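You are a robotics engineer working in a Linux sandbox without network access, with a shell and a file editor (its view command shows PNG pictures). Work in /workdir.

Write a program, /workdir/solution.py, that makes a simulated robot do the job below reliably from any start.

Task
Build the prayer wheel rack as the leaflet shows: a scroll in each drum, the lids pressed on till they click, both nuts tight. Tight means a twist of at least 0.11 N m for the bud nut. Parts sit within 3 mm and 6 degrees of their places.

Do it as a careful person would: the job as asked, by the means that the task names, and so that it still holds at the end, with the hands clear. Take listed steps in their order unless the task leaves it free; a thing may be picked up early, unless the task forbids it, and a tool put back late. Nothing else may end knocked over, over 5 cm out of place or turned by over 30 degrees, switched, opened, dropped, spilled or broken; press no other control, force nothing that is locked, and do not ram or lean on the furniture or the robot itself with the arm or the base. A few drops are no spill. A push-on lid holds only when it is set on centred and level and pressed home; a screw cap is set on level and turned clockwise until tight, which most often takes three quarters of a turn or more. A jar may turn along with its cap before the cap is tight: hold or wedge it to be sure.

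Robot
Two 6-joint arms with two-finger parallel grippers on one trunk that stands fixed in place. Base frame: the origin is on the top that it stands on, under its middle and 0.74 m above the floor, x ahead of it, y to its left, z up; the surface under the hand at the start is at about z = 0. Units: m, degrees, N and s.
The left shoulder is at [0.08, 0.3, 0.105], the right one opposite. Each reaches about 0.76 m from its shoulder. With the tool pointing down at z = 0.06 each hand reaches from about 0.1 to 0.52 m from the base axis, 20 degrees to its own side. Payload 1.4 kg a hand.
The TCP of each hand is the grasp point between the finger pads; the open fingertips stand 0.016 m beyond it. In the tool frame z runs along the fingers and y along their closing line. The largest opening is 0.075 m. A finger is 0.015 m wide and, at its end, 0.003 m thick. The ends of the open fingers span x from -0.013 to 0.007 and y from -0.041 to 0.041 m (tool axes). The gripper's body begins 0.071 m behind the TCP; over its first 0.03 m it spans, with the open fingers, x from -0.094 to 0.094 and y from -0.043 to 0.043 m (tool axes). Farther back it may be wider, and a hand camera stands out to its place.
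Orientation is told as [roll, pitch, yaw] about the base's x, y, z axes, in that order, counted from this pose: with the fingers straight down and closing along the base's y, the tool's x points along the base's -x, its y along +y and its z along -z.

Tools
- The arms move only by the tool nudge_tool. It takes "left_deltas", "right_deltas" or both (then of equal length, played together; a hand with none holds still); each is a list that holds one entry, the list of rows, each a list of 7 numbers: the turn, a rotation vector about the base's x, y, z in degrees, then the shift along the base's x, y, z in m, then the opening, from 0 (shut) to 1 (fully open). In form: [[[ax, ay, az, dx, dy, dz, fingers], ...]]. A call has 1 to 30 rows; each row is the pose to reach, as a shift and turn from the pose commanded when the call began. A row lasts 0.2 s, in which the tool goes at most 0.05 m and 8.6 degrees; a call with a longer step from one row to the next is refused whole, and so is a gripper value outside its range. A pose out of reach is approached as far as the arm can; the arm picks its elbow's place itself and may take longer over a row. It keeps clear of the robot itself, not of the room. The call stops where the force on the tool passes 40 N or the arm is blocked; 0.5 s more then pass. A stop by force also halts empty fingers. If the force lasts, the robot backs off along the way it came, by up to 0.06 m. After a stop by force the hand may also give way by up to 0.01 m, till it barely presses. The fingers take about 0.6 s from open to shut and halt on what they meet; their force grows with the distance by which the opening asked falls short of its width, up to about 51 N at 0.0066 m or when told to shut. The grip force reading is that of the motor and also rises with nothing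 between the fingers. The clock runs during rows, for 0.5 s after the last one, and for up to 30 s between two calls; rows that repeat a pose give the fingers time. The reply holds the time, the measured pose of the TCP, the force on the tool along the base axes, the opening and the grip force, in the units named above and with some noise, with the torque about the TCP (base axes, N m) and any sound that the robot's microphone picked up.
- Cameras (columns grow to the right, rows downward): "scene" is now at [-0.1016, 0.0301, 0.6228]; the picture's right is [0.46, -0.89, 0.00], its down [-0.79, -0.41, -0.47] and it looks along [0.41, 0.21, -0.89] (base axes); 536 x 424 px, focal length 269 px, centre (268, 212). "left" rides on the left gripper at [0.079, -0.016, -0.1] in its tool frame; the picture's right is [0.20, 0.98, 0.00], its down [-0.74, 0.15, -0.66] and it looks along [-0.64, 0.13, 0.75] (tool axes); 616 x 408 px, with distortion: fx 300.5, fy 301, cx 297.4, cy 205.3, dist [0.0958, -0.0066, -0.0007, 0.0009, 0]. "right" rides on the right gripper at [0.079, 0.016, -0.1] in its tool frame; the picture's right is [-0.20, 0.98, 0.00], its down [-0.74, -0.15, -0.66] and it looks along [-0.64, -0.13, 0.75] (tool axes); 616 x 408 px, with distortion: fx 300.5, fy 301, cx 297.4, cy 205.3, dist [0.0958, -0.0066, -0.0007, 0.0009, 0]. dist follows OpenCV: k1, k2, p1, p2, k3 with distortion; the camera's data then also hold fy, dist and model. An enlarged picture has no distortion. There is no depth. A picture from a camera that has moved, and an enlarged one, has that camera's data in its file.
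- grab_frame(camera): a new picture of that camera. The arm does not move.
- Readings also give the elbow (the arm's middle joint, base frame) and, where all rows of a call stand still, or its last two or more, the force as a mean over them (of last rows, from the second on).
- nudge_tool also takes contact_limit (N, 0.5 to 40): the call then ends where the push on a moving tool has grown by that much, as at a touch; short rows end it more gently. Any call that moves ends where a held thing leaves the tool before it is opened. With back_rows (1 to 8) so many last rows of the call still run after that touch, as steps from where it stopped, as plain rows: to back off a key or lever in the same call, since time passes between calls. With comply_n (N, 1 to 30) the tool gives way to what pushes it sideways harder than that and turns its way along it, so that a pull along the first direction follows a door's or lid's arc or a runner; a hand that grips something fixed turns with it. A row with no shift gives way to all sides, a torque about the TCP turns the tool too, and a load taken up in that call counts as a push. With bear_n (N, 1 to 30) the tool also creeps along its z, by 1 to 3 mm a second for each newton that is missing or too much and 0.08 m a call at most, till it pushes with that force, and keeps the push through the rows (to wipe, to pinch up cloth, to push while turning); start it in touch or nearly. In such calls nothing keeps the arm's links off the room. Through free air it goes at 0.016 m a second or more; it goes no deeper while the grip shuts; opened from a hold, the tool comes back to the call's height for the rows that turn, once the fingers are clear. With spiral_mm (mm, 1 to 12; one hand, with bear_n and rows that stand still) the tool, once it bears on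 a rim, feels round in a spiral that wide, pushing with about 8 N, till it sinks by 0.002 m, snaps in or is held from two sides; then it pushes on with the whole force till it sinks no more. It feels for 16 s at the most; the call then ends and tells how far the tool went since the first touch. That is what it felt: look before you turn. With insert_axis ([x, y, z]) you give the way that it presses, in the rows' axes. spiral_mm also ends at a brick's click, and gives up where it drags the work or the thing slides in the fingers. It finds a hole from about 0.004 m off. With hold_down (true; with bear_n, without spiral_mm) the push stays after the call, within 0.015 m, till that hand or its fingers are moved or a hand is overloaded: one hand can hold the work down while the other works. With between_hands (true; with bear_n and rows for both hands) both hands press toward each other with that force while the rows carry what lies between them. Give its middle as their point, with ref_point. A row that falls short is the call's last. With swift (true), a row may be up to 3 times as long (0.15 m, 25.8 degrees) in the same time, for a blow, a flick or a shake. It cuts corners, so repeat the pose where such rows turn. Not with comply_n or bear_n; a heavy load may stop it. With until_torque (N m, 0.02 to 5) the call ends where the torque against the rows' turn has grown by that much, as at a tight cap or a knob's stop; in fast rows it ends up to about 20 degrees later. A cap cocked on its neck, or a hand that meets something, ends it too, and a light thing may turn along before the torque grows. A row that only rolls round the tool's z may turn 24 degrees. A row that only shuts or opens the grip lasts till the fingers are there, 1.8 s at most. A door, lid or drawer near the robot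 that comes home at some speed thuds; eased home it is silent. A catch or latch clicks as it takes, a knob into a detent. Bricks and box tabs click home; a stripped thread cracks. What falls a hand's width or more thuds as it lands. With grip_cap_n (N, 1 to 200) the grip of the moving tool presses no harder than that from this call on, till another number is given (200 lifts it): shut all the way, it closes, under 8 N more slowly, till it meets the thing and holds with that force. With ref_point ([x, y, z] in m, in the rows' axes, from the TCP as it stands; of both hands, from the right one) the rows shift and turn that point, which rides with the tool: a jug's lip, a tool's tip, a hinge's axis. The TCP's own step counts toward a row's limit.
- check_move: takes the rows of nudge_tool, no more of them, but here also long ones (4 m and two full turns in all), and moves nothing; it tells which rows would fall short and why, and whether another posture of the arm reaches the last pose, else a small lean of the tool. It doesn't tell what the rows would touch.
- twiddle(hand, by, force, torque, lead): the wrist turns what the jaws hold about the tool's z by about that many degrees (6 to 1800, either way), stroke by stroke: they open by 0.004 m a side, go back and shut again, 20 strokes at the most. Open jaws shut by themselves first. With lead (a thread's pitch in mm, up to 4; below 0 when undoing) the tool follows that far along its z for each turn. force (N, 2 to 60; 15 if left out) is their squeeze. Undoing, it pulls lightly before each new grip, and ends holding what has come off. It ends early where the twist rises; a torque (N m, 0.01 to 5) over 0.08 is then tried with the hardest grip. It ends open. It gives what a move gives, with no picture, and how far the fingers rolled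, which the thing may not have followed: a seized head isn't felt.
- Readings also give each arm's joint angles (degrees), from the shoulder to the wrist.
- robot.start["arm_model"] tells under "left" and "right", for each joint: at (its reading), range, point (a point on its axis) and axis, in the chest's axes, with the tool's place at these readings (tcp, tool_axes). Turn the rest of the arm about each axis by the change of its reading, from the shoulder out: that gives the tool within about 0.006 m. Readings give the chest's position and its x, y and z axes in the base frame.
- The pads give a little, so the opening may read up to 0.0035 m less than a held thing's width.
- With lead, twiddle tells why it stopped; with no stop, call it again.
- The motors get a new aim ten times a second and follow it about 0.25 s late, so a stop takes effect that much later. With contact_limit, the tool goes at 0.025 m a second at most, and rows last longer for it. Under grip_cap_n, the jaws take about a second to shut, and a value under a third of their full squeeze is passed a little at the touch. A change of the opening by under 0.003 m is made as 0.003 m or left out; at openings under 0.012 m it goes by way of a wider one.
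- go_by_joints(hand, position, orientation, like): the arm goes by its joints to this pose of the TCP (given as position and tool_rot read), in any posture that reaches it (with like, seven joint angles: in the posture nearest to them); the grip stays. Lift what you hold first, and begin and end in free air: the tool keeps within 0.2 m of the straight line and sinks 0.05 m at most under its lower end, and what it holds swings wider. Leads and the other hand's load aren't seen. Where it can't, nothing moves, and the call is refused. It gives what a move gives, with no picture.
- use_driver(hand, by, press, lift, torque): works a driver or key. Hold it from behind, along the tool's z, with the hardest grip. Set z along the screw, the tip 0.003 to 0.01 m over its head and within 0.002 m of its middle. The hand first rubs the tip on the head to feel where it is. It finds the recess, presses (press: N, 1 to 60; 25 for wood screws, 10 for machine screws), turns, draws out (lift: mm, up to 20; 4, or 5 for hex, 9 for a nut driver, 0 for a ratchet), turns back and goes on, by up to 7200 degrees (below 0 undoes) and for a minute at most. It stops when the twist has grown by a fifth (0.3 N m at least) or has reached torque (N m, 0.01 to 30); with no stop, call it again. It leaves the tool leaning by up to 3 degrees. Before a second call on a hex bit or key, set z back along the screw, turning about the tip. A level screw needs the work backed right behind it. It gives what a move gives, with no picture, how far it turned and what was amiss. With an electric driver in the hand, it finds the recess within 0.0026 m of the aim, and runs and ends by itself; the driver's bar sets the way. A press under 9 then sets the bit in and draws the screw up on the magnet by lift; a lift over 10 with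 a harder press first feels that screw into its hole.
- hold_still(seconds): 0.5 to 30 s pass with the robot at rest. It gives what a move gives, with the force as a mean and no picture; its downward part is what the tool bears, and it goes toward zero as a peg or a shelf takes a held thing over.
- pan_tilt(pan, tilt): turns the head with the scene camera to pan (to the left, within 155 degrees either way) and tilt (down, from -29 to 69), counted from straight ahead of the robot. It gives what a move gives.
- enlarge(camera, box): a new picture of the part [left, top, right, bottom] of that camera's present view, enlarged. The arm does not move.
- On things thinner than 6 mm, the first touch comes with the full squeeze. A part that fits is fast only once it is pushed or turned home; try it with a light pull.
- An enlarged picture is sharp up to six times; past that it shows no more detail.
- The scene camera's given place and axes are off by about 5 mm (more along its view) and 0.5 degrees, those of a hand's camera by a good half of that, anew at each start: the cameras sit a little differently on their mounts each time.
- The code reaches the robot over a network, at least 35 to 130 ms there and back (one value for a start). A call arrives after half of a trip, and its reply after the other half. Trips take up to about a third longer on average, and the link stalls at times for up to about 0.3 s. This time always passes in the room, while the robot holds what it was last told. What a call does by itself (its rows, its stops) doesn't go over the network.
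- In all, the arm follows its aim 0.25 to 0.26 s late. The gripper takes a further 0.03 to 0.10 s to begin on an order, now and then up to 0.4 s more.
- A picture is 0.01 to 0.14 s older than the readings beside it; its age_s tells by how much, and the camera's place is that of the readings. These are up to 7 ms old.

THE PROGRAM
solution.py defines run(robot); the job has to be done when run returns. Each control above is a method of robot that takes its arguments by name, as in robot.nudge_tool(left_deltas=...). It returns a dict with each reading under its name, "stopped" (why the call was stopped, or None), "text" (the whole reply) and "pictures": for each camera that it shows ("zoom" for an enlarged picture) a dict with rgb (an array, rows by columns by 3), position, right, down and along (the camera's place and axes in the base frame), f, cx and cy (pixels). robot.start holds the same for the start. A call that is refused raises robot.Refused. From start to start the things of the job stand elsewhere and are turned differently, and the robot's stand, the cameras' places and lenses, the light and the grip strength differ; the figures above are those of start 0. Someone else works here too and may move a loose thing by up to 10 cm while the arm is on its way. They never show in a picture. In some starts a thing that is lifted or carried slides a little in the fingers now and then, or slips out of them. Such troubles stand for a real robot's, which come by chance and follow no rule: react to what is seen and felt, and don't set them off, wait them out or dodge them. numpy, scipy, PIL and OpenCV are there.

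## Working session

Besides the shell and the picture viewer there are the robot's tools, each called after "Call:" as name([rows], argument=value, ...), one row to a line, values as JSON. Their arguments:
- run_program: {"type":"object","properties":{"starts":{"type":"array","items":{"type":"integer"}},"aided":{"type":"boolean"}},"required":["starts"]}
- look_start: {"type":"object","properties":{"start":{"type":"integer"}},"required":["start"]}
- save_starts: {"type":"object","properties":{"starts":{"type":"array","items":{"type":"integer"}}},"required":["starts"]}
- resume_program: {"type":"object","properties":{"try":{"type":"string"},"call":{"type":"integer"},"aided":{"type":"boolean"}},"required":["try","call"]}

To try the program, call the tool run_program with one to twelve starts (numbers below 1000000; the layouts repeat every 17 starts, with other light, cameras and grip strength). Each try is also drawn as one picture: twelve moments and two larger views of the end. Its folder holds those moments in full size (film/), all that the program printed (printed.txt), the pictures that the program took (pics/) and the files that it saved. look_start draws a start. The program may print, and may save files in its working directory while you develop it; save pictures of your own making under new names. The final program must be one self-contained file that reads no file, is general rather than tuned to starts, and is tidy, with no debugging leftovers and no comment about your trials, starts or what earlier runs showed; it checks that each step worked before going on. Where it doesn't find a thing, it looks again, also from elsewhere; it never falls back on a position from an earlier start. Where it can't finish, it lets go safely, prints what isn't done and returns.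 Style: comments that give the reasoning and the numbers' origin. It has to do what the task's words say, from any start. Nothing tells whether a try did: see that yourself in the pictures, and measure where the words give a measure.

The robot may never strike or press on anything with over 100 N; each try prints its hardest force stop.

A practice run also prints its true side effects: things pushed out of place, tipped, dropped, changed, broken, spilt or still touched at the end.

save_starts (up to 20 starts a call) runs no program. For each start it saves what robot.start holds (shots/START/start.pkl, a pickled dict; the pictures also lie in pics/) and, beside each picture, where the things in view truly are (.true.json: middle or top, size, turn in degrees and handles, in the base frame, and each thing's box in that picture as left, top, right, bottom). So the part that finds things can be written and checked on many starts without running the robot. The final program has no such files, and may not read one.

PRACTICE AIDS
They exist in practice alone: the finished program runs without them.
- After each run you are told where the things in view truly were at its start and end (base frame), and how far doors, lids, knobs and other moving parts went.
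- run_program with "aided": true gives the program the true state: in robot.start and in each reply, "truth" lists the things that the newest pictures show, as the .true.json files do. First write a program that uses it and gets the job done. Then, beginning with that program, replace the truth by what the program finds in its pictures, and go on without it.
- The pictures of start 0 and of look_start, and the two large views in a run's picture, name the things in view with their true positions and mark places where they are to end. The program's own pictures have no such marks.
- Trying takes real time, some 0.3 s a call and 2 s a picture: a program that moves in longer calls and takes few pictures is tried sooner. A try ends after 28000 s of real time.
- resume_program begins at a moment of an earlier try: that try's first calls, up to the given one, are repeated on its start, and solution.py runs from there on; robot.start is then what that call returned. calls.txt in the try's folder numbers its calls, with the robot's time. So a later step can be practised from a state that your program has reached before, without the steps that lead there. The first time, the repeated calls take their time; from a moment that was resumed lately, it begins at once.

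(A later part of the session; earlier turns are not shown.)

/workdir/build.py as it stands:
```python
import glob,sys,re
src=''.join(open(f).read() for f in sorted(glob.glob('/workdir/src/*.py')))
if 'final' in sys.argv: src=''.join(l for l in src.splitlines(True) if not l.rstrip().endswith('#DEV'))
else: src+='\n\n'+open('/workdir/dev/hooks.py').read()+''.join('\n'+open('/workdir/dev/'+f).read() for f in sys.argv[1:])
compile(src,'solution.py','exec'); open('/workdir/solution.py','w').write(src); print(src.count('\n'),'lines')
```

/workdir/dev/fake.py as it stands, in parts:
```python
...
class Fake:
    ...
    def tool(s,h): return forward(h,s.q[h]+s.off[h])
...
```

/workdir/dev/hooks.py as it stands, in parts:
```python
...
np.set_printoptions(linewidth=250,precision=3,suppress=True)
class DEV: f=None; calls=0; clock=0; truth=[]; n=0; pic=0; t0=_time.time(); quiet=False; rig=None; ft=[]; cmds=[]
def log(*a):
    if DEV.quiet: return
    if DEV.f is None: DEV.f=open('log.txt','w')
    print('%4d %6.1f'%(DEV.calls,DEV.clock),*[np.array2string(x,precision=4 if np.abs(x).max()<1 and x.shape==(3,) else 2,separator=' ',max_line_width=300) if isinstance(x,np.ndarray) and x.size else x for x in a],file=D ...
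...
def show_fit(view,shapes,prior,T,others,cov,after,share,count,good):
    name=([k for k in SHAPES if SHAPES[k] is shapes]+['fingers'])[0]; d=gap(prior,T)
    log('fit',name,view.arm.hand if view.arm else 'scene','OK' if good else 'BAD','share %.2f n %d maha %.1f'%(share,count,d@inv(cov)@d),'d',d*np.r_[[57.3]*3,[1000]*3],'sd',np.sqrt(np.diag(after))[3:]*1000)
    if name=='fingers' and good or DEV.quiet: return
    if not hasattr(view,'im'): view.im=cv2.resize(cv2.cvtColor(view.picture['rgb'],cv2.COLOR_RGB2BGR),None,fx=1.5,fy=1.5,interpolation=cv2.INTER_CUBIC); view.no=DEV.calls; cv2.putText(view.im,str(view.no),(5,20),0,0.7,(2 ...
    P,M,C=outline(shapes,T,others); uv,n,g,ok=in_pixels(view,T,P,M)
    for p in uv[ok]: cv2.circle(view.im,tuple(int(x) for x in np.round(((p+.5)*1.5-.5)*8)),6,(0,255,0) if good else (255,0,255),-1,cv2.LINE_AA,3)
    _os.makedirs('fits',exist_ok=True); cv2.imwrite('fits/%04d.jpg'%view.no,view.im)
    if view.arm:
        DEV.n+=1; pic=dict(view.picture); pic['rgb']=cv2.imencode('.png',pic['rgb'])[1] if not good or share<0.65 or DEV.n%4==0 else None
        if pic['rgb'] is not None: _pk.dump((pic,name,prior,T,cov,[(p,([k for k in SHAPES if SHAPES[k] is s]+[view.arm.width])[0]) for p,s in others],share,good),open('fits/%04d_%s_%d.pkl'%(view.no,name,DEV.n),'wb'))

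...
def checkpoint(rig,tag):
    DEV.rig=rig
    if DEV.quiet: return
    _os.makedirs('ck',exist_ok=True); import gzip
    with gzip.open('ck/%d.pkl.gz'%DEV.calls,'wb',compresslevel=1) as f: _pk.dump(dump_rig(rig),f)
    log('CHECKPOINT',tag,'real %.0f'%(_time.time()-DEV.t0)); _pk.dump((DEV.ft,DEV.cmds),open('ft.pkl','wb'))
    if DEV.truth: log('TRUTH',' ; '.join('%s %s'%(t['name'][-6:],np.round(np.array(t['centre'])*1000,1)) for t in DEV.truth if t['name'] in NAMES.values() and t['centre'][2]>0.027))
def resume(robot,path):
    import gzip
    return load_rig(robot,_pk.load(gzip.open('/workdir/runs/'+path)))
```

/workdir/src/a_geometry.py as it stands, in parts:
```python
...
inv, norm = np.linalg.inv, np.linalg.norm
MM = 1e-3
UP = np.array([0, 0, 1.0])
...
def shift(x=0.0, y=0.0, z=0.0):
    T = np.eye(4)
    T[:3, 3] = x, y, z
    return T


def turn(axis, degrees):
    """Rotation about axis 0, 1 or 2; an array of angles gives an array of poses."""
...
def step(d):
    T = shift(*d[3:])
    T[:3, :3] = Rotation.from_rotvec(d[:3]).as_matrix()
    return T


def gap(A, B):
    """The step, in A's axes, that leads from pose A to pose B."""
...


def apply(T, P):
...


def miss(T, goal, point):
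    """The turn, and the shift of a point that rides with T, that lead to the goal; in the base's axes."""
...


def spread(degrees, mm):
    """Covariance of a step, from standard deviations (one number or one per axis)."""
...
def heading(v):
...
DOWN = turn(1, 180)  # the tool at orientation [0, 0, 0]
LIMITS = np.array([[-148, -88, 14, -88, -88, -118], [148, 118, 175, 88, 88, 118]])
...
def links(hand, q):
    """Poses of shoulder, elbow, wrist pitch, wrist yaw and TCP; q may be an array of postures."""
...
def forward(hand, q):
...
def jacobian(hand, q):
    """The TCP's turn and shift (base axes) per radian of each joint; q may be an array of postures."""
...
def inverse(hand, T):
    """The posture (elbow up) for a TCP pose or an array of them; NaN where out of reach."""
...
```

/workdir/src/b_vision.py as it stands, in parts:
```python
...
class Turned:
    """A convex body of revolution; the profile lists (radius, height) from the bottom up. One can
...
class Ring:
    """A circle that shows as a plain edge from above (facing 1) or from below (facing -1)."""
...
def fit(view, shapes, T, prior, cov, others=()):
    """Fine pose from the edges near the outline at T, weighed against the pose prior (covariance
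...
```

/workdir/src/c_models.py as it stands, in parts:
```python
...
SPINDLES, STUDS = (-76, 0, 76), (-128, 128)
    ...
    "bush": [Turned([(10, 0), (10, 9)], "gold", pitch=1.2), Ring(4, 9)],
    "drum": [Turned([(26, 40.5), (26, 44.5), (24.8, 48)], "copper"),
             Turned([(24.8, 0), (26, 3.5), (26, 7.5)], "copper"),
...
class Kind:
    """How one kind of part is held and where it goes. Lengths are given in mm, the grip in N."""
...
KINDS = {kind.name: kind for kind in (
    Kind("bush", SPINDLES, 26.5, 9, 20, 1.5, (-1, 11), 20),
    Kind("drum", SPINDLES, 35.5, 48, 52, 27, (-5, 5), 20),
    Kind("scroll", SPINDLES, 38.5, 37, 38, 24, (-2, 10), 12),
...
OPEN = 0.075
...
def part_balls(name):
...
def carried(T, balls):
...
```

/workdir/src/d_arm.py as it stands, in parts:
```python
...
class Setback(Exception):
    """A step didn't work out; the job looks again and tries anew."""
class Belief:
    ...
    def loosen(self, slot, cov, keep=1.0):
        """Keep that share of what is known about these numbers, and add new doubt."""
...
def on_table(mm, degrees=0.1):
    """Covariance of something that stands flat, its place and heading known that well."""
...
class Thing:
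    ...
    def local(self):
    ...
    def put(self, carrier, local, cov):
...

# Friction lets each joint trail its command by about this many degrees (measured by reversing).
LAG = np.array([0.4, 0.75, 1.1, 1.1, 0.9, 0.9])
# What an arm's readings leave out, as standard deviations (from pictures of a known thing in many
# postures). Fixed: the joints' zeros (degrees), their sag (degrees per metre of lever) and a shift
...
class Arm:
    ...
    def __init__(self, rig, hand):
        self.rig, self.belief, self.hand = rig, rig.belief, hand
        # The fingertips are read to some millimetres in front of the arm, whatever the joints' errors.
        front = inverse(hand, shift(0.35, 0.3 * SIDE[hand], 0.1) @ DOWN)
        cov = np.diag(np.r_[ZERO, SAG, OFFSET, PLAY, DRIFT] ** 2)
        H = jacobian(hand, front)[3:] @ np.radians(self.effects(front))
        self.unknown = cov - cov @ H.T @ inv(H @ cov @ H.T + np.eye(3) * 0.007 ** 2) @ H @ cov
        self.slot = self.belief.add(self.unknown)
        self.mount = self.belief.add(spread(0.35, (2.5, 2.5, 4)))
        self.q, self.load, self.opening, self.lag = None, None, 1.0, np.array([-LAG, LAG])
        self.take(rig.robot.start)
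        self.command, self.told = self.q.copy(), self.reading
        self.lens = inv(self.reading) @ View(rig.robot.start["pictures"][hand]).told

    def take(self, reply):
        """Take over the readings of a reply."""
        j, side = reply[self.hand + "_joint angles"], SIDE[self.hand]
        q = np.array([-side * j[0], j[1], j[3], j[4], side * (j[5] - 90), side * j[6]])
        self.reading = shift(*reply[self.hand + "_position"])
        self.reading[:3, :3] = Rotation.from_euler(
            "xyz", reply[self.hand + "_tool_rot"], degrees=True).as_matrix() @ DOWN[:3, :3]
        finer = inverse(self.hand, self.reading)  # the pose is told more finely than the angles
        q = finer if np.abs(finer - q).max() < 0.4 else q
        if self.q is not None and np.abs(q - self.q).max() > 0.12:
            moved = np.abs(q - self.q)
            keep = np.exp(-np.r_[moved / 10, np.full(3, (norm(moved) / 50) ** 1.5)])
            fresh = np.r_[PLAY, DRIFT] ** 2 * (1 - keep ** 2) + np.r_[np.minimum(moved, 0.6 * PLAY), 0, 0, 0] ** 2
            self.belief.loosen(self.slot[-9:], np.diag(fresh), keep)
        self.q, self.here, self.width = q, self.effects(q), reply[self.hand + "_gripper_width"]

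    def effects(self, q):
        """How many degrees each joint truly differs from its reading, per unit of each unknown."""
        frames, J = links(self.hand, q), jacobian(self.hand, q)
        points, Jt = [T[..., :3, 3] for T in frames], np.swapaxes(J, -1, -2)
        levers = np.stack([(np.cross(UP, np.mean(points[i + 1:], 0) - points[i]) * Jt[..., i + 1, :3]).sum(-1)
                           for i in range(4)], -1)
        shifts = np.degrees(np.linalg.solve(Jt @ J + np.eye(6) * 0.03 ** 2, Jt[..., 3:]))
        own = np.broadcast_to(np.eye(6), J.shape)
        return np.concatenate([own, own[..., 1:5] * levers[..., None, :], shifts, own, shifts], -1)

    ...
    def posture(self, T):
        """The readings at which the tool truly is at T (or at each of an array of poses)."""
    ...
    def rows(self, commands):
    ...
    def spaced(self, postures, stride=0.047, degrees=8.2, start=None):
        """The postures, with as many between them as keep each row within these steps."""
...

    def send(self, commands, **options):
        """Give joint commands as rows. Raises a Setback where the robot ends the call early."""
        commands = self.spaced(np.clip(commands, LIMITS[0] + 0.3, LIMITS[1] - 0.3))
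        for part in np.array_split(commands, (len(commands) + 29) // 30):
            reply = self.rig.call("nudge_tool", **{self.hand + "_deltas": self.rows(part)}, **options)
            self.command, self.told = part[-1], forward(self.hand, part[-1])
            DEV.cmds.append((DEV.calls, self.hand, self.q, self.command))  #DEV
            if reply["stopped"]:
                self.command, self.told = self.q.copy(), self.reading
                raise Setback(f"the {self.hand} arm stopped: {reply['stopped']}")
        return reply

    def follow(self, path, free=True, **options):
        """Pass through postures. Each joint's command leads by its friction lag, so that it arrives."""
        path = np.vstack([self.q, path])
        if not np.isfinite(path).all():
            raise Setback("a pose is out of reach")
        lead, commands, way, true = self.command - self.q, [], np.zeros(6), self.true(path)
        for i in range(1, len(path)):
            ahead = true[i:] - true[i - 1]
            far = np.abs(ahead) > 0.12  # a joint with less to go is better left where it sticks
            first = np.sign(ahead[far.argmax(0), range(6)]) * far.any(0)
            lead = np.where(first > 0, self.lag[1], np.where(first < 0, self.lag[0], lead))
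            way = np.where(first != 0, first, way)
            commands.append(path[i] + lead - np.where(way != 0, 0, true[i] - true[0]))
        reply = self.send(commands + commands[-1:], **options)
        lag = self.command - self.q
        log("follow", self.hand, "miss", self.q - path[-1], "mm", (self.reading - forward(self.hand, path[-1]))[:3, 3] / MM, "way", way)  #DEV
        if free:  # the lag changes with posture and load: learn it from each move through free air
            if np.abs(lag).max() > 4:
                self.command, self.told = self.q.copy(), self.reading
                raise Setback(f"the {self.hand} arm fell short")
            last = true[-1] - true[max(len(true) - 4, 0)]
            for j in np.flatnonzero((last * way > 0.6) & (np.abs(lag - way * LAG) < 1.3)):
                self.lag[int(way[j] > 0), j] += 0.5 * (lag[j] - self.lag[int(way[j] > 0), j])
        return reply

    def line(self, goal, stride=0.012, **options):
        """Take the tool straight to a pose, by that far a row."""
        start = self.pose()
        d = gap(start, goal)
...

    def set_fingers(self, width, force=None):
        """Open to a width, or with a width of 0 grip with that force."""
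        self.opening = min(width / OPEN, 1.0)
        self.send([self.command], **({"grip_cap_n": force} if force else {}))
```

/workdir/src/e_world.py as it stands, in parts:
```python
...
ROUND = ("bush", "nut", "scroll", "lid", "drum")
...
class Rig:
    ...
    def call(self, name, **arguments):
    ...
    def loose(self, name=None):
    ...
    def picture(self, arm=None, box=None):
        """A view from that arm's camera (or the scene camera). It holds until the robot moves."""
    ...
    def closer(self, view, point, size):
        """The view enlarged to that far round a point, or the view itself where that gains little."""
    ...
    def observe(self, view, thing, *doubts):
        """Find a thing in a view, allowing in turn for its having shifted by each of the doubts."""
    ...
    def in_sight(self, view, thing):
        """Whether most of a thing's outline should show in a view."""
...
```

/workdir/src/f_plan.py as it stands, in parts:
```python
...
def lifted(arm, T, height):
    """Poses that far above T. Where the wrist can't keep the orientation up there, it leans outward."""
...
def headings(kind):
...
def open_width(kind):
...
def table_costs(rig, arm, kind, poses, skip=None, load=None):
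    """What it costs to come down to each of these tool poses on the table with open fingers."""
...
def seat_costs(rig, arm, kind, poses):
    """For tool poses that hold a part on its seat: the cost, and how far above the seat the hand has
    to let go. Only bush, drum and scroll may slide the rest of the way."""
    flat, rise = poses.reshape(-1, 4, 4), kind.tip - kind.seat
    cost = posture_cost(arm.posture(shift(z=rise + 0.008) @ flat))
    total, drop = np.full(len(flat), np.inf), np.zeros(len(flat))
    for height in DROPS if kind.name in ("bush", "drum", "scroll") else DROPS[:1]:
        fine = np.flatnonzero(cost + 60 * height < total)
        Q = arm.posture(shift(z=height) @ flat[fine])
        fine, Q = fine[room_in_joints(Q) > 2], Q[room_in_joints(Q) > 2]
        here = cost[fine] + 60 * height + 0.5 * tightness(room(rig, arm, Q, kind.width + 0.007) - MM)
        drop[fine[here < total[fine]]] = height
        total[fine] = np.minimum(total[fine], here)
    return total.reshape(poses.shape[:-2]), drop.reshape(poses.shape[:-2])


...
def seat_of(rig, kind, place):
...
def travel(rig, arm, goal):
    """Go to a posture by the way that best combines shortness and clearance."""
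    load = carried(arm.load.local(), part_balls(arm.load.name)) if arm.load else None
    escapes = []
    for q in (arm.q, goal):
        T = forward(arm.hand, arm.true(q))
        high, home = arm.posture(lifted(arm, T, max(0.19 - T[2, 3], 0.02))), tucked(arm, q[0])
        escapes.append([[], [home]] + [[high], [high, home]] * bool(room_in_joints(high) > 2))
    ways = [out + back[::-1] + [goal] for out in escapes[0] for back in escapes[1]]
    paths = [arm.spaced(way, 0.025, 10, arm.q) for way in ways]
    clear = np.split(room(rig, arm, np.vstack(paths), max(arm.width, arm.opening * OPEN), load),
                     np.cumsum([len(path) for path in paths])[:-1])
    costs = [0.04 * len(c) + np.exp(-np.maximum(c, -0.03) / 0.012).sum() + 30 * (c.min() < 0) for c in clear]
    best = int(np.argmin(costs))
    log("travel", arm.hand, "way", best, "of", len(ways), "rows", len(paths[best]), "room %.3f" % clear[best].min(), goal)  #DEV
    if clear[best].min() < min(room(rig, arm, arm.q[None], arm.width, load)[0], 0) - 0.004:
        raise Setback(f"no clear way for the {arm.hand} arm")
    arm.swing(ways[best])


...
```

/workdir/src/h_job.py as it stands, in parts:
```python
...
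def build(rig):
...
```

View /tmp/m.png

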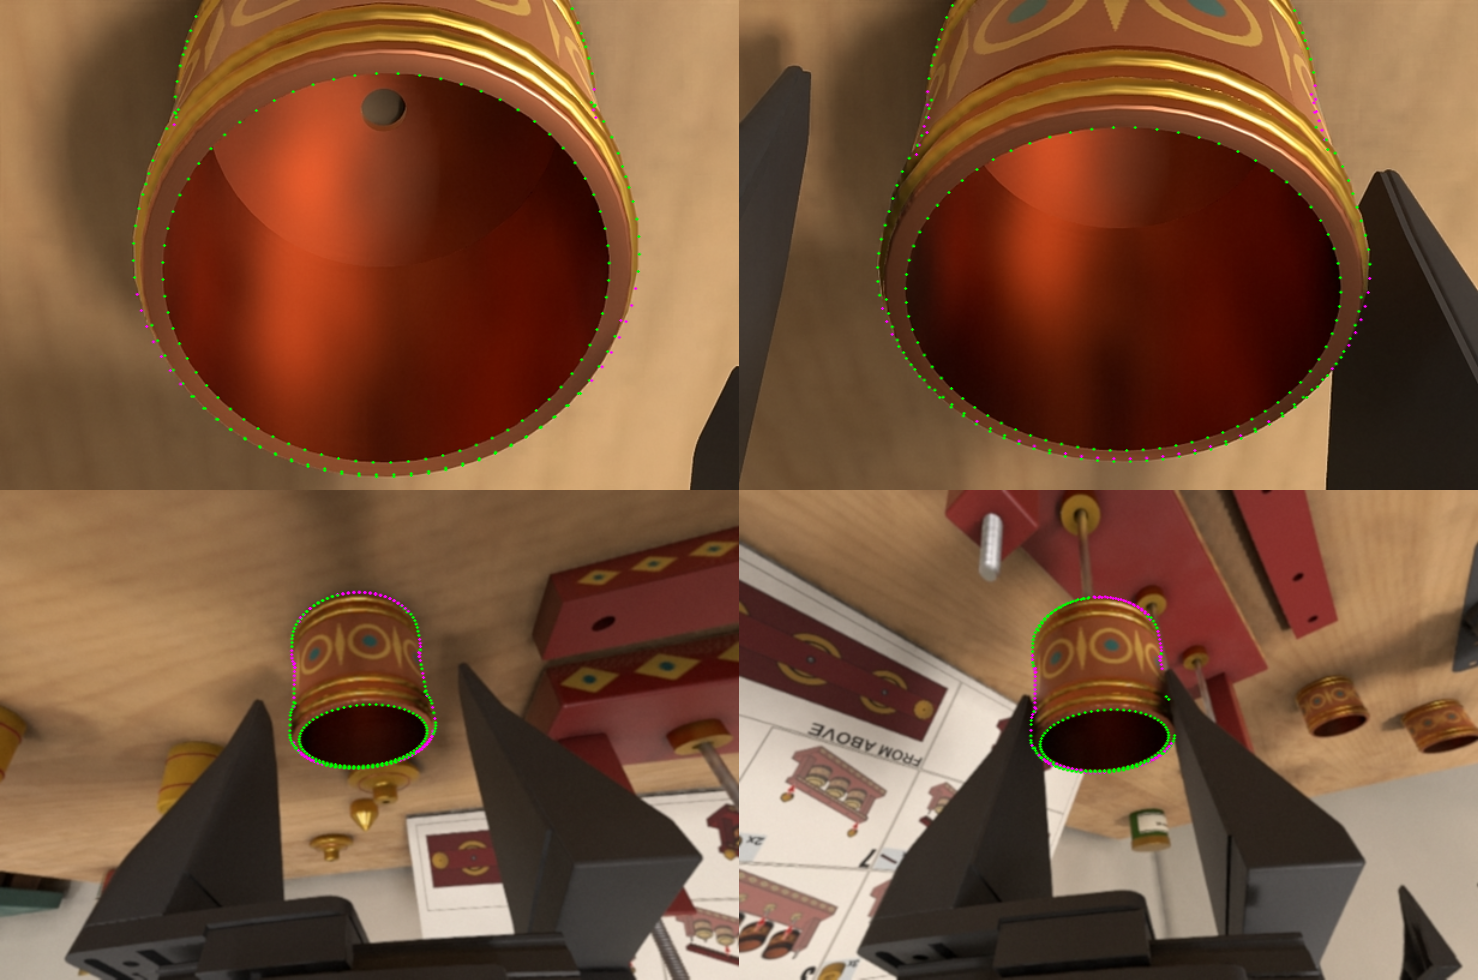

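```bash
cd /workdir && cat > dev/ed.py <<'EOF'
def sub(f,a,b):
    f='/workdir/src/'+f if '/' not in f else f
    s=open(f).read(); assert s.count(a)==1,(f,s.count(a),a); open(f,'w').write(s.replace(a,b))
def cut(f,a,b,new):
    """replace from the start of a up to the start of b (None: end)"""
    f='/workdir/src/'+f if '/' not in f else f
    s=open(f).read(); assert s.count(a)==1,(f,s.count(a),a); i=s.index(a); j=s.index(b,i+1) if b else len(s); open(f,'w').write(s[:i]+new+s[j:])
EOF
python - <<'EOF'
import sys; sys.path.insert(0,'dev')
from ed import *
cut('c_models.py','    "drum": [','    "scroll"','''    "drum": [Turned([(26.1, 40), (26.1, 45.5), (25, 47.9)], "copper", bore=22.9),
             Turned([(24.6, 0), (26.1, 2.2), (26.1, 8)], "copper", bore=22.9),
             Turned([(25, 8), (25, 40)], "copper", bore=22.9), Ring(22.9, 47.9)],
''')
sub('c_models.py','Kind("bush", SPINDLES, 26.5, 9, 20, 1.5, (-1, 11), 20)','Kind("bush", SPINDLES, 26.5, 9, 20, 2.5, (-1, 11), 20)')
sub('c_models.py','27, (-5, 5), 20)','27, (-5, 5), 30)')
f='d_arm.py'
cut(f,'# Friction lets each joint','# What an arm','''# Friction lets each joint trail its command by LAG degrees, and by LOADED more for each metre of
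# lever that the arm's weight has on it (both measured by reversing). The joints' stiffness, in
# N m per radian, comes from the force readings with the fingers on the table.
LAG, LOADED = np.array([0.4, 0.2, 0.2, 0.85, 0.8, 0.85]), np.array([0, 3.6, 3.6, 2.2, 1.5, 0])
STIFFNESS = np.array([80, 80, 80, 10, 10, 10])
''')
sub(f,'self.q, self.load, self.opening, self.lag = None, None, 1.0, np.array([-LAG, LAG])',
 'self.q, self.load, self.opening, self.lag = None, None, 1.0, np.zeros((2, 6))')
sub(f,'self.command, self.told = self.q.copy(), self.reading\n        self.lens','self.command, self.told, self.adrift = self.q.copy(), self.reading, False\n        self.lens')
sub(f,'''        finer = inverse(self.hand, self.reading)  # the pose is told more finely than the angles
        q = finer if np.abs(finer - q).max() < 0.4 else q
''','')
sub(f,'np.abs(q - self.q).max() > 0.12:','np.abs(q - self.q).max() > 0.15:')
cut(f,'    def effects(self, q):','        shifts = np.degrees','''    def levers(self, q):
        """For each joint, the lever that the weight of the arm beyond it has on it."""
        points = [T[..., :3, 3] for T in links(self.hand, q)]
        axes = jacobian(self.hand, q)[..., :3, :]
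        levers = [(np.cross(UP, np.mean(points[i + 1:], 0) - points[i]) * axes[..., i + 1]).sum(-1) for i in range(4)]
        return np.stack([0 * levers[0], *levers, 0 * levers[0]], -1)

    def leads(self, q):
        """By how much a command has to lead each joint to turn it down (first row) or up."""
        levers = self.levers(q)
        half = LAG + LOADED * np.abs(levers)
        return np.array([-half, half]) - 0.2 * LOADED * levers + self.lag

    def effects(self, q):
        """How many degrees each joint truly differs from its reading, per unit of each unknown."""
        J = jacobian(self.hand, q)
        Jt, sags = np.swapaxes(J, -1, -2), self.levers(q)[..., None, 1:5]
''')
sub(f,'own[..., 1:5] * levers[..., None, :]','own[..., 1:5] * sags')
cut(f,'    def send(self','    def set_fingers','''    def send(self, commands, **options):
        """Give joint commands as rows. Raises a Setback where the robot ends the call early."""
        commands = self.spaced(np.clip(commands, LIMITS[0] + 0.3, LIMITS[1] - 0.3))
        for part in np.array_split(commands, (len(commands) + 29) // 30):
            reply = self.rig.call("nudge_tool", **{self.hand + "_deltas": self.rows(part)}, **options)
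            self.command, self.told = part[-1], forward(self.hand, part[-1])
            DEV.cmds.append((DEV.calls, self.hand, self.q, self.command))  #DEV
            if reply["stopped"]:
                self.lose_track()
                if "until_torque" in options:
                    break
                raise Setback(f"the {self.hand} arm stopped: {reply['stopped']}")
        return reply

    def lose_track(self):
        """Rows count from the last command, and a call that ends early leaves that near the tool."""
        self.command, self.told, self.adrift = self.q.copy(), self.reading, True

    def regain_track(self):
        """A move by joints goes to an absolute pose, so that the command is known again."""
        if self.adrift:
            T = forward(self.hand, self.q)
            angles = Rotation.from_matrix((T @ DOWN)[:3, :3]).as_euler("xyz", degrees=True)
            self.command, self.told, self.adrift = self.q.copy(), T, False
            self.rig.call("go_by_joints", hand=self.hand, position=T[:3, 3].tolist(), orientation=angles.tolist())
            log("regained", self.hand, self.command - self.q)  #DEV

    def follow(self, path, learn=0.35, **options):
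        """Pass through postures. Each joint's command leads by its friction lag, so that it arrives.
        The lags are corrected by the share learn of what is left; that is for free air only."""
        path = np.vstack([self.q, path])
        if not np.isfinite(path).all():
            raise Setback("a pose is out of reach")
        lead, commands, way, true = self.command - self.q, [], np.zeros(6), self.true(path)
        for i in range(1, len(path)):
            ahead = true[i:] - true[i - 1]
            far = np.abs(ahead) > 0.12  # a joint with less to go is better left where it sticks
            first = np.sign(ahead[far.argmax(0), range(6)]) * far.any(0)
            way = np.where(first != 0, first, way)
            lead = np.where(way == 0, lead, np.where(way > 0, *self.leads(path[i])[::-1]))
            commands.append(path[i] + lead - np.where(way != 0, 0, true[i] - true[0]))
        reply = self.send(commands + commands[-1:], **options)
        left = path[-1] - self.q
        log("follow", self.hand, "miss", -left, "mm", (forward(self.hand, self.q) - forward(self.hand, path[-1]))[:3, 3] / MM, "way", way)  #DEV
        if learn and not self.adrift:
            if np.abs(left).max() > 3:
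                self.lose_track()
                raise Setback(f"the {self.hand} arm fell short")
            for j in np.flatnonzero((true[-1] - true[max(len(true) - 3, 0)]) * way > 0.45):
                side = int(way[j] > 0)
                self.lag[side, j] = np.clip(self.lag[side, j] + learn * left[j], -0.8, 0.8)
        return reply

    def line(self, goal, stride=0.012, **options):
        """Take the tool straight to a pose, by that far a row."""
        start = self.pose()
        d = gap(start, goal)
        count = int(max(norm(d[3:]) / stride, norm(d[:3]) / (3 * stride))) + 1
        return self.follow(self.posture(np.array([start @ step(d * t) for t in np.linspace(0, 1, count + 1)[1:]])),
                           **options)

    def swing(self, postures):
        """Go through postures by the joints, easing off at the end so as not to overshoot."""
        path = self.spaced(postures, 0.04, 7.5, self.q)
        last = np.vstack([self.q, path])[-2]
        self.follow(np.vstack([path[:-1], last + 0.6 * (path[-1] - last), path[-1]]))

    def settle(self, goal):
        """Arrive at a pose to about 0.5 mm. Small steps are lost in the friction, so the tool backs
        off upward and comes in with every joint turning, each the way it goes on as the tool sinks."""
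        q, above = self.posture(np.array([goal, shift(z=5 * MM) @ goal]))
        side = np.where(np.abs(above - q) > 0.05, np.sign(above - q), np.where(self.command > self.q, -1, 1))
        back = side * np.maximum(np.abs(above - q), 0.6)
        self.follow([q + back, q + back, q + back / 2, q], learn=0.6)

    def bearing(self, point, force):
        """What has to be added to a command for a point of the tool to bear down with that force."""
        lever = self.pose()[:3, :3] @ point
        wrench = -force * np.r_[np.cross(lever, UP), UP]
        return np.degrees(wrench @ jacobian(self.hand, self.true(self.q)) / STIFFNESS)

''')
EOF
cat > src/g_skills.py <<'EOF'


# ---------------------------------------------------------------------------------------------
# Handling. Every move near a part ends with a picture and is corrected from it.
# ---------------------------------------------------------------------------------------------

# How far a thing may have moved since it was last seen; the smaller doubts are tried first.
ON_TABLE = (on_table(0.3), on_table(4, 1.5), on_table(40, 10))
IN_HAND = (spread((0.15, 0.3, 0.1), 0.15), spread((1.5, 6, 1), (4, 1, 4)), spread((3, 20, 2), (10, 1.5, 10)))


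def examine(rig, view, thing, *doubts):
    """Find a thing in a view. A small part's distance shows only in its size, so it is enlarged."""
    if not rig.observe(view, thing, *doubts):
        return False
    if thing.name in ROUND:
        middle = apply(thing.pose(), thing.kind.height / 2 * UP)
        rig.observe(rig.closer(view, middle, 0.042 if thing.name == "drum" else 0.03), thing)
    return True


def look(rig, arm, thing=None):
    """Find the arm's load, and a thing on the table, in one picture of the hand's camera."""
    view = rig.picture(arm)
    if arm.load and not examine(rig, view, arm.load, *IN_HAND):
        raise Setback(f"the {arm.load.name} isn't seen in the fingers")
    if thing and not examine(rig, view, thing, *ON_TABLE):
        raise Setback(f"the {thing.name} isn't seen where it was")
    return view


def align(rig, arm, thing, goal, point, degrees, mm):
    """Look and correct till the tool is at goal() within these limits, judged at one of its points."""
    for attempt in range(6):
        look(rig, arm, thing)
        off = norm(miss(arm.pose(), goal(), point) / np.sqrt(np.diag(spread(degrees, mm))))
        log("align", thing.name, attempt, "off %.2f" % off, miss(arm.pose(), goal(), point) * np.r_[[57.3] * 3, [1000] * 3])  #DEV
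        if off < 1 + 0.2 * attempt:
            return
        arm.settle(goal())
    raise Setback(f"the {arm.hand} hand doesn't come to rest at the {thing.name}")


def check_grip(arm, kind):
    """The pads give by up to 3.5 mm; outside of that the fingers hold something else, or nothing."""
    if not -4.5 * MM < arm.width - kind.width < 2 * MM:
        raise Setback(f"the fingers read {arm.width / MM:.1f} mm on a {kind.name}")


def take(rig, arm, part, hold, facing):
    kind, planned = part.kind, part.pose()

    def goal(height=0.0):
        return shift(z=height) @ part.pose() @ facing @ hold

    arm.opening = open_width(kind) / OPEN
    travel(rig, arm, arm.posture(lifted(arm, goal(), 0.06)))
    look(rig, arm, part)
    if norm((part.pose() - planned)[:3, 3]) > 0.015:
        raise Setback(f"the {kind.name} isn't where the grasp was planned")
    above = kind.height - kind.low + 0.008  # the fingertips just clear the part's top
    arm.line(goal(above))
    align(rig, arm, part, lambda: goal(above), kind.pad, 3, (4, 4, 5))
    arm.line(goal(0.5 * MM), 0.008)
    align(rig, arm, part, goal, kind.pad, 2, (2.2, 2.2, 1.8))
    # The pads centre the part and square it to themselves; its other offsets stay as they were.
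    offset = gap(inv(hold), inv(arm.pose()) @ part.pose() @ facing) * [0, 1, 0, 1, 0, 1]
    arm.set_fingers(0, kind.grip)
    log("grip", kind.name, arm.width)  #DEV
    check_grip(arm, kind)
    part.put(arm, inv(hold) @ step(offset), spread((0.7, 2, 0.5), (1.2, 0.5, 1.2)))
    arm.load = part
    arm.line(lifted(arm, arm.pose(), 0.06), 0.015)
    check_grip(arm, kind)
    look(rig, arm)
    log("held", kind.name, gap(inv(hold), part.local()) * np.r_[[57.3] * 3, [1000] * 3])  #DEV


def let_go(arm, carrier, pose, cov):
    """Open a little and note where the load now is."""
    part, arm.load = arm.load, None
    arm.set_fingers(part.kind.width + 0.007)
    part.put(carrier, pose, cov)


def set_down(rig, arm, spot):
    """Stand the load on a free spot of the table."""
    part = arm.load
    poses = spot @ headings(part.kind) @ inv(part.local())
    costs = table_costs(rig, arm, part.kind, shift(z=2 * MM) @ poses)
    if not np.isfinite(costs.min()):
        raise Setback(f"the {part.name} can't be set down as it is held")
    facing = headings(part.kind)[costs.argmin()]

    def goal(height):
        return shift(z=height) @ spot @ facing @ inv(part.local())

    travel(rig, arm, arm.posture(lifted(arm, goal(0), 0.06)))
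    check_grip(arm, part.kind)
    view = look(rig, arm)
    for landmark in rig.loose() + [rig.stand]:  # they tell how high the hand truly is here
        if rig.in_sight(view, landmark):
            rig.observe(view, landmark)
    arm.line(goal(0.012))
    arm.line(goal(-3 * MM), 0.005, learn=0)
    pose = part.pose()
    let_go(arm, None, shift(*pose[:2, 3]) @ turn(2, heading(pose[:3, 0])), on_table(2, 1))
    arm.line(lifted(arm, arm.pose(), 0.06), 0.015, learn=0)
    look(rig, arm, part)


def thread(rig, arm, place, facing):
    """Bring the load's hole over the tip of its spindle or stud, and a little way down on it."""
    part, kind = arm.load, arm.load.kind
    rise = kind.tip - kind.seat

    def goal(height, offset=np.eye(4)):
        return shift(z=height) @ seat_of(rig, kind, place) @ facing @ offset @ inv(part.local())

    planned = rig.stand.pose()
    travel(rig, arm, arm.posture(lifted(arm, goal(rise + 0.008), 0.016)))
    check_grip(arm, kind)
    look(rig, arm, rig.stand)
    if norm((rig.stand.pose() - planned)[:3, 3]) > 0.015:
        raise Setback("the stand isn't where the way was planned")
    # A hole catches the pointed tip within 2.4 mm or more. The camera looks along the part's x and
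    # is least sure of that, so after a miss the aim is shifted that way first.
    for x, y in ((0, 0), (2, 0), (-2, 0), (0, 2), (0, -2)):
        offset = shift(x * MM, y * MM)
        arm.settle(goal(rise + 0.005, offset))
        align(rig, arm, rig.stand, lambda: goal(rise + 0.005, offset), part.local()[:3, 3],
              (1.5, 1.5, 0.4) if kind.name == "rail" else (1.5, 1.5, 10), (0.9, 0.9, 3))
        checkpoint(rig, "hover " + kind.name)  #DEV
        depth = max(rise - 0.009, 0)
        arm.line(goal(depth, offset), 0.004, learn=0)
        check_grip(arm, kind)
        rig.belief.loosen(rig.stand.slot, on_table(0.5, 0.2))
        look(rig, arm, rig.stand)
        error = gap(seat_of(rig, kind, place) @ shift(z=rise) @ facing, part.pose())
        log("threaded", kind.name, x, y, error * np.r_[[57.3] * 3, [1000] * 3])  #DEV
        if norm(error[3:5]) < 3 * MM and error[5] < -3.5 * MM:
            return
        arm.line(goal(rise + 0.008, offset), learn=0)
        look(rig, arm, rig.stand)
    raise Setback(f"the {kind.name} didn't go onto the tip")


def height_left(rig, part, place):
    """How far above its seat a part is."""
    return (part.pose() - seat_of(rig, part.kind, place))[2, 3]


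def put_on(rig, arm, place):
    part, kind = arm.load, arm.load.kind
    costs, drops = seat_costs(rig, arm, kind, seat_of(rig, kind, place) @ headings(kind) @ inv(part.local()))
    if not np.isfinite(costs.min()):
        raise Setback(f"the {kind.name} can't be put on as it is held")
    facing, drop = headings(kind)[costs.argmin()], drops[costs.argmin()]
    log("put_on", kind.name, place, "facing", costs.argmin(), "drop", drop, "cost %.2f" % costs.min())  #DEV
    thread(rig, arm, place, facing)
    checkpoint(rig, "threaded " + kind.name)  #DEV
    # From here on the spindle guides the part, and knows better than the camera where it belongs.
    arm.line(shift(z=drop - height_left(rig, part, place)) @ arm.pose(), 0.01, learn=0)
    if kind.name == "lid":
        press_home(rig, arm, place)
    let_go(arm, rig.stand, shift(place * MM, 0, kind.seat) @ facing, spread((0.5, 0.5, 0.1), (0.4, 0.4, 1)))
    rig.belief.loosen(rig.stand.slot, on_table(0.7, 0.3))
    view = look(rig, arm, rig.stand)
    seen = examine(rig, view, part, 0.0, spread((2, 2, 0.1), (1, 1, 10)))
    log("SEATED", kind.name, place, seen, part.local()[:3, 3] / MM)  #DEV
    arm.line(lifted(arm, arm.pose(), max(kind.tip - kind.seat - drop, kind.height) - kind.low + 0.025), 0.015, learn=0)


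def press_home(rig, arm, place):
    """Press the lid down, harder and harder, till it clicks."""
    part, rest = arm.load, arm.command
    knob = apply(part.local(), 0.02 * UP)
    for force in (8, 16, 23, 29):
        reply = arm.send([rest + arm.bearing(knob, force)] * 3)
        log("press", force, reply["text"][-200:].replace("\n", " | "), reply[arm.hand + "_ft_force"], "left", height_left(rig, part, place))  #DEV
        if "click" in reply["text"]:
            break
    arm.send([rest] * 2)
    look(rig, arm, rig.stand)
    log("pressed", height_left(rig, part, place))  #DEV
EOF
python - <<'EOF'
import sys; sys.path.insert(0,'/workdir/dev')
from ed import *
sub('f_plan.py','''    load = carried(arm.load.local(), part_balls(arm.load.name)) if arm.load else None
    escapes''','''    arm.regain_track()
    load = carried(arm.load.local(), part_balls(arm.load.name)) if arm.load else None
    escapes''')
sub('/workdir/dev/hooks.py',"if pic['rgb'] is not None:","if pic['rgb'] is not None:")
sub('/workdir/dev/hooks.py',"if not good or share<0.65 or DEV.n%4==0 else None","if not good or DEV.keep else None")
sub('/workdir/dev/hooks.py',"class DEV: ","class DEV: keep=True; ")
sub('/workdir/dev/hooks.py',"'sd',np.sqrt(np.diag(after))[3:]*1000)","'sd',np.sqrt(np.diag(after))[3:]*1000,'f %d swell %.2f'%(view.f[0],fit.last['swell']))")
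EOF
cat > dev/x_drum.py <<'EOF'
def run(robot):
    rig=resume(robot,'012_start1/ck/220.pkl.gz')
    for arm in rig.arms: arm.lag=np.zeros((2,6)); arm.adrift=False
    rig.arms[0].adrift=True; rig.arms[0].regain_track()
    build(rig)
EOF
python build.py x_drum.py; df -h /workdir | tail -1; du -sh runs
```

```text
1629 lines
/dev/vda        252G  2.0G   80G   3% /
506M	runs
```

Call:
resume_program(try="012_start1", call=220, aided=true)

```text
start 1: the program crashed; ended at 274 s after 65 calls; force stops 0; side effects: none; picture: runs/014_start1/film.png
truly, at the start (base frame, m): wheel stand middle [0.276, 0.07, 0.066], turned -90.0 degrees; wheel drum middle [0.201, 0.335, 0.024], turned -49.0 degrees; paper scroll middle [0.401, 0.543, 0.019], turned 147.0 degrees; bearing bush middle [0.118, 0.113, 0.005], turned 10.0 degrees; wheel drum middle [0.11, 0.483, 0.024], turned 135.0 degrees; paper scroll middle [0.273, -0.276, 0.019], turned 119.0 degrees; bearing bush middle [0.126, -0.015, 0.005], turned -129.0 degrees; wheel drum middle [0.198, -0.161, 0.024], turned 4.0 degrees; paper scroll middle [0.202, -0.349, 0.019], turned 65.0 degrees; top rail middle [0.195, 0.059, 0.008], turned -89.0 degrees; drum lid middle [0.375, 0.128, 0.013], turned -180.0 degrees; drum lid middle [0.334, -0.166, 0.013], turned -34.0 degrees; drum lid middle [0.517, -0.254, 0.013], turned -170.0 degrees; bud nut middle [0.408, 0.439, 0.014], turned -23.0 degrees; bud nut middle [0.403, -0.193, 0.014], turned -98.0 degrees; lid middle [0.545, -0.53, 0.104], turned -90.0 degrees
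truly, at the end (base frame, m): wheel stand middle [0.276, 0.07, 0.066], turned -90.0 degrees; wheel drum middle [0.275, 0.146, 0.059], turned -174.0 degrees; paper scroll middle [0.273, -0.276, 0.019], turned 119.0 degrees; bearing bush middle [0.277, 0.07, 0.031], turned -136.0 degrees; wheel drum middle [0.276, -0.006, 0.059], turned 70.0 degrees; paper scroll middle [0.202, -0.349, 0.019], turned 65.0 degrees; top rail middle [0.195, 0.059, 0.008], turned -89.0 degrees; drum lid middle [0.375, 0.128, 0.013], turned -180.0 degrees; drum lid middle [0.334, -0.166, 0.013], turned -34.0 degrees; drum lid middle [0.517, -0.254, 0.013], turned -170.0 degrees; bud nut middle [0.403, -0.193, 0.014], turned -98.0 degrees; leaflet middle [0.559, 0.048, 0.133], turned -92.0 degrees; lid middle [0.545, -0.53, 0.104], turned -90.0 degrees; cinnabar jar middle [0.545, -0.53, 0.054], turned -90.0 degrees
Traceback (most recent call last):
  File "solution.py", line 1629, in run
    build(rig)
    ~~~~~^^^^^
  File "solution.py", line 1552, in build
    part, place, arm, hold, facing, spot = choose(rig, rig.loose(kind.name), open_places(rig, kind))
                                           ~~~~~~^^^^^^^^^^^^^^^^^^^^^^^^^^^^^^^^^^^^^^^^^^^^^^^^^^^
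  File "solution.py", line 1259, in choose
    kind = parts[0].kind
           ~~~~~^^^
IndexError: list index out of range
```

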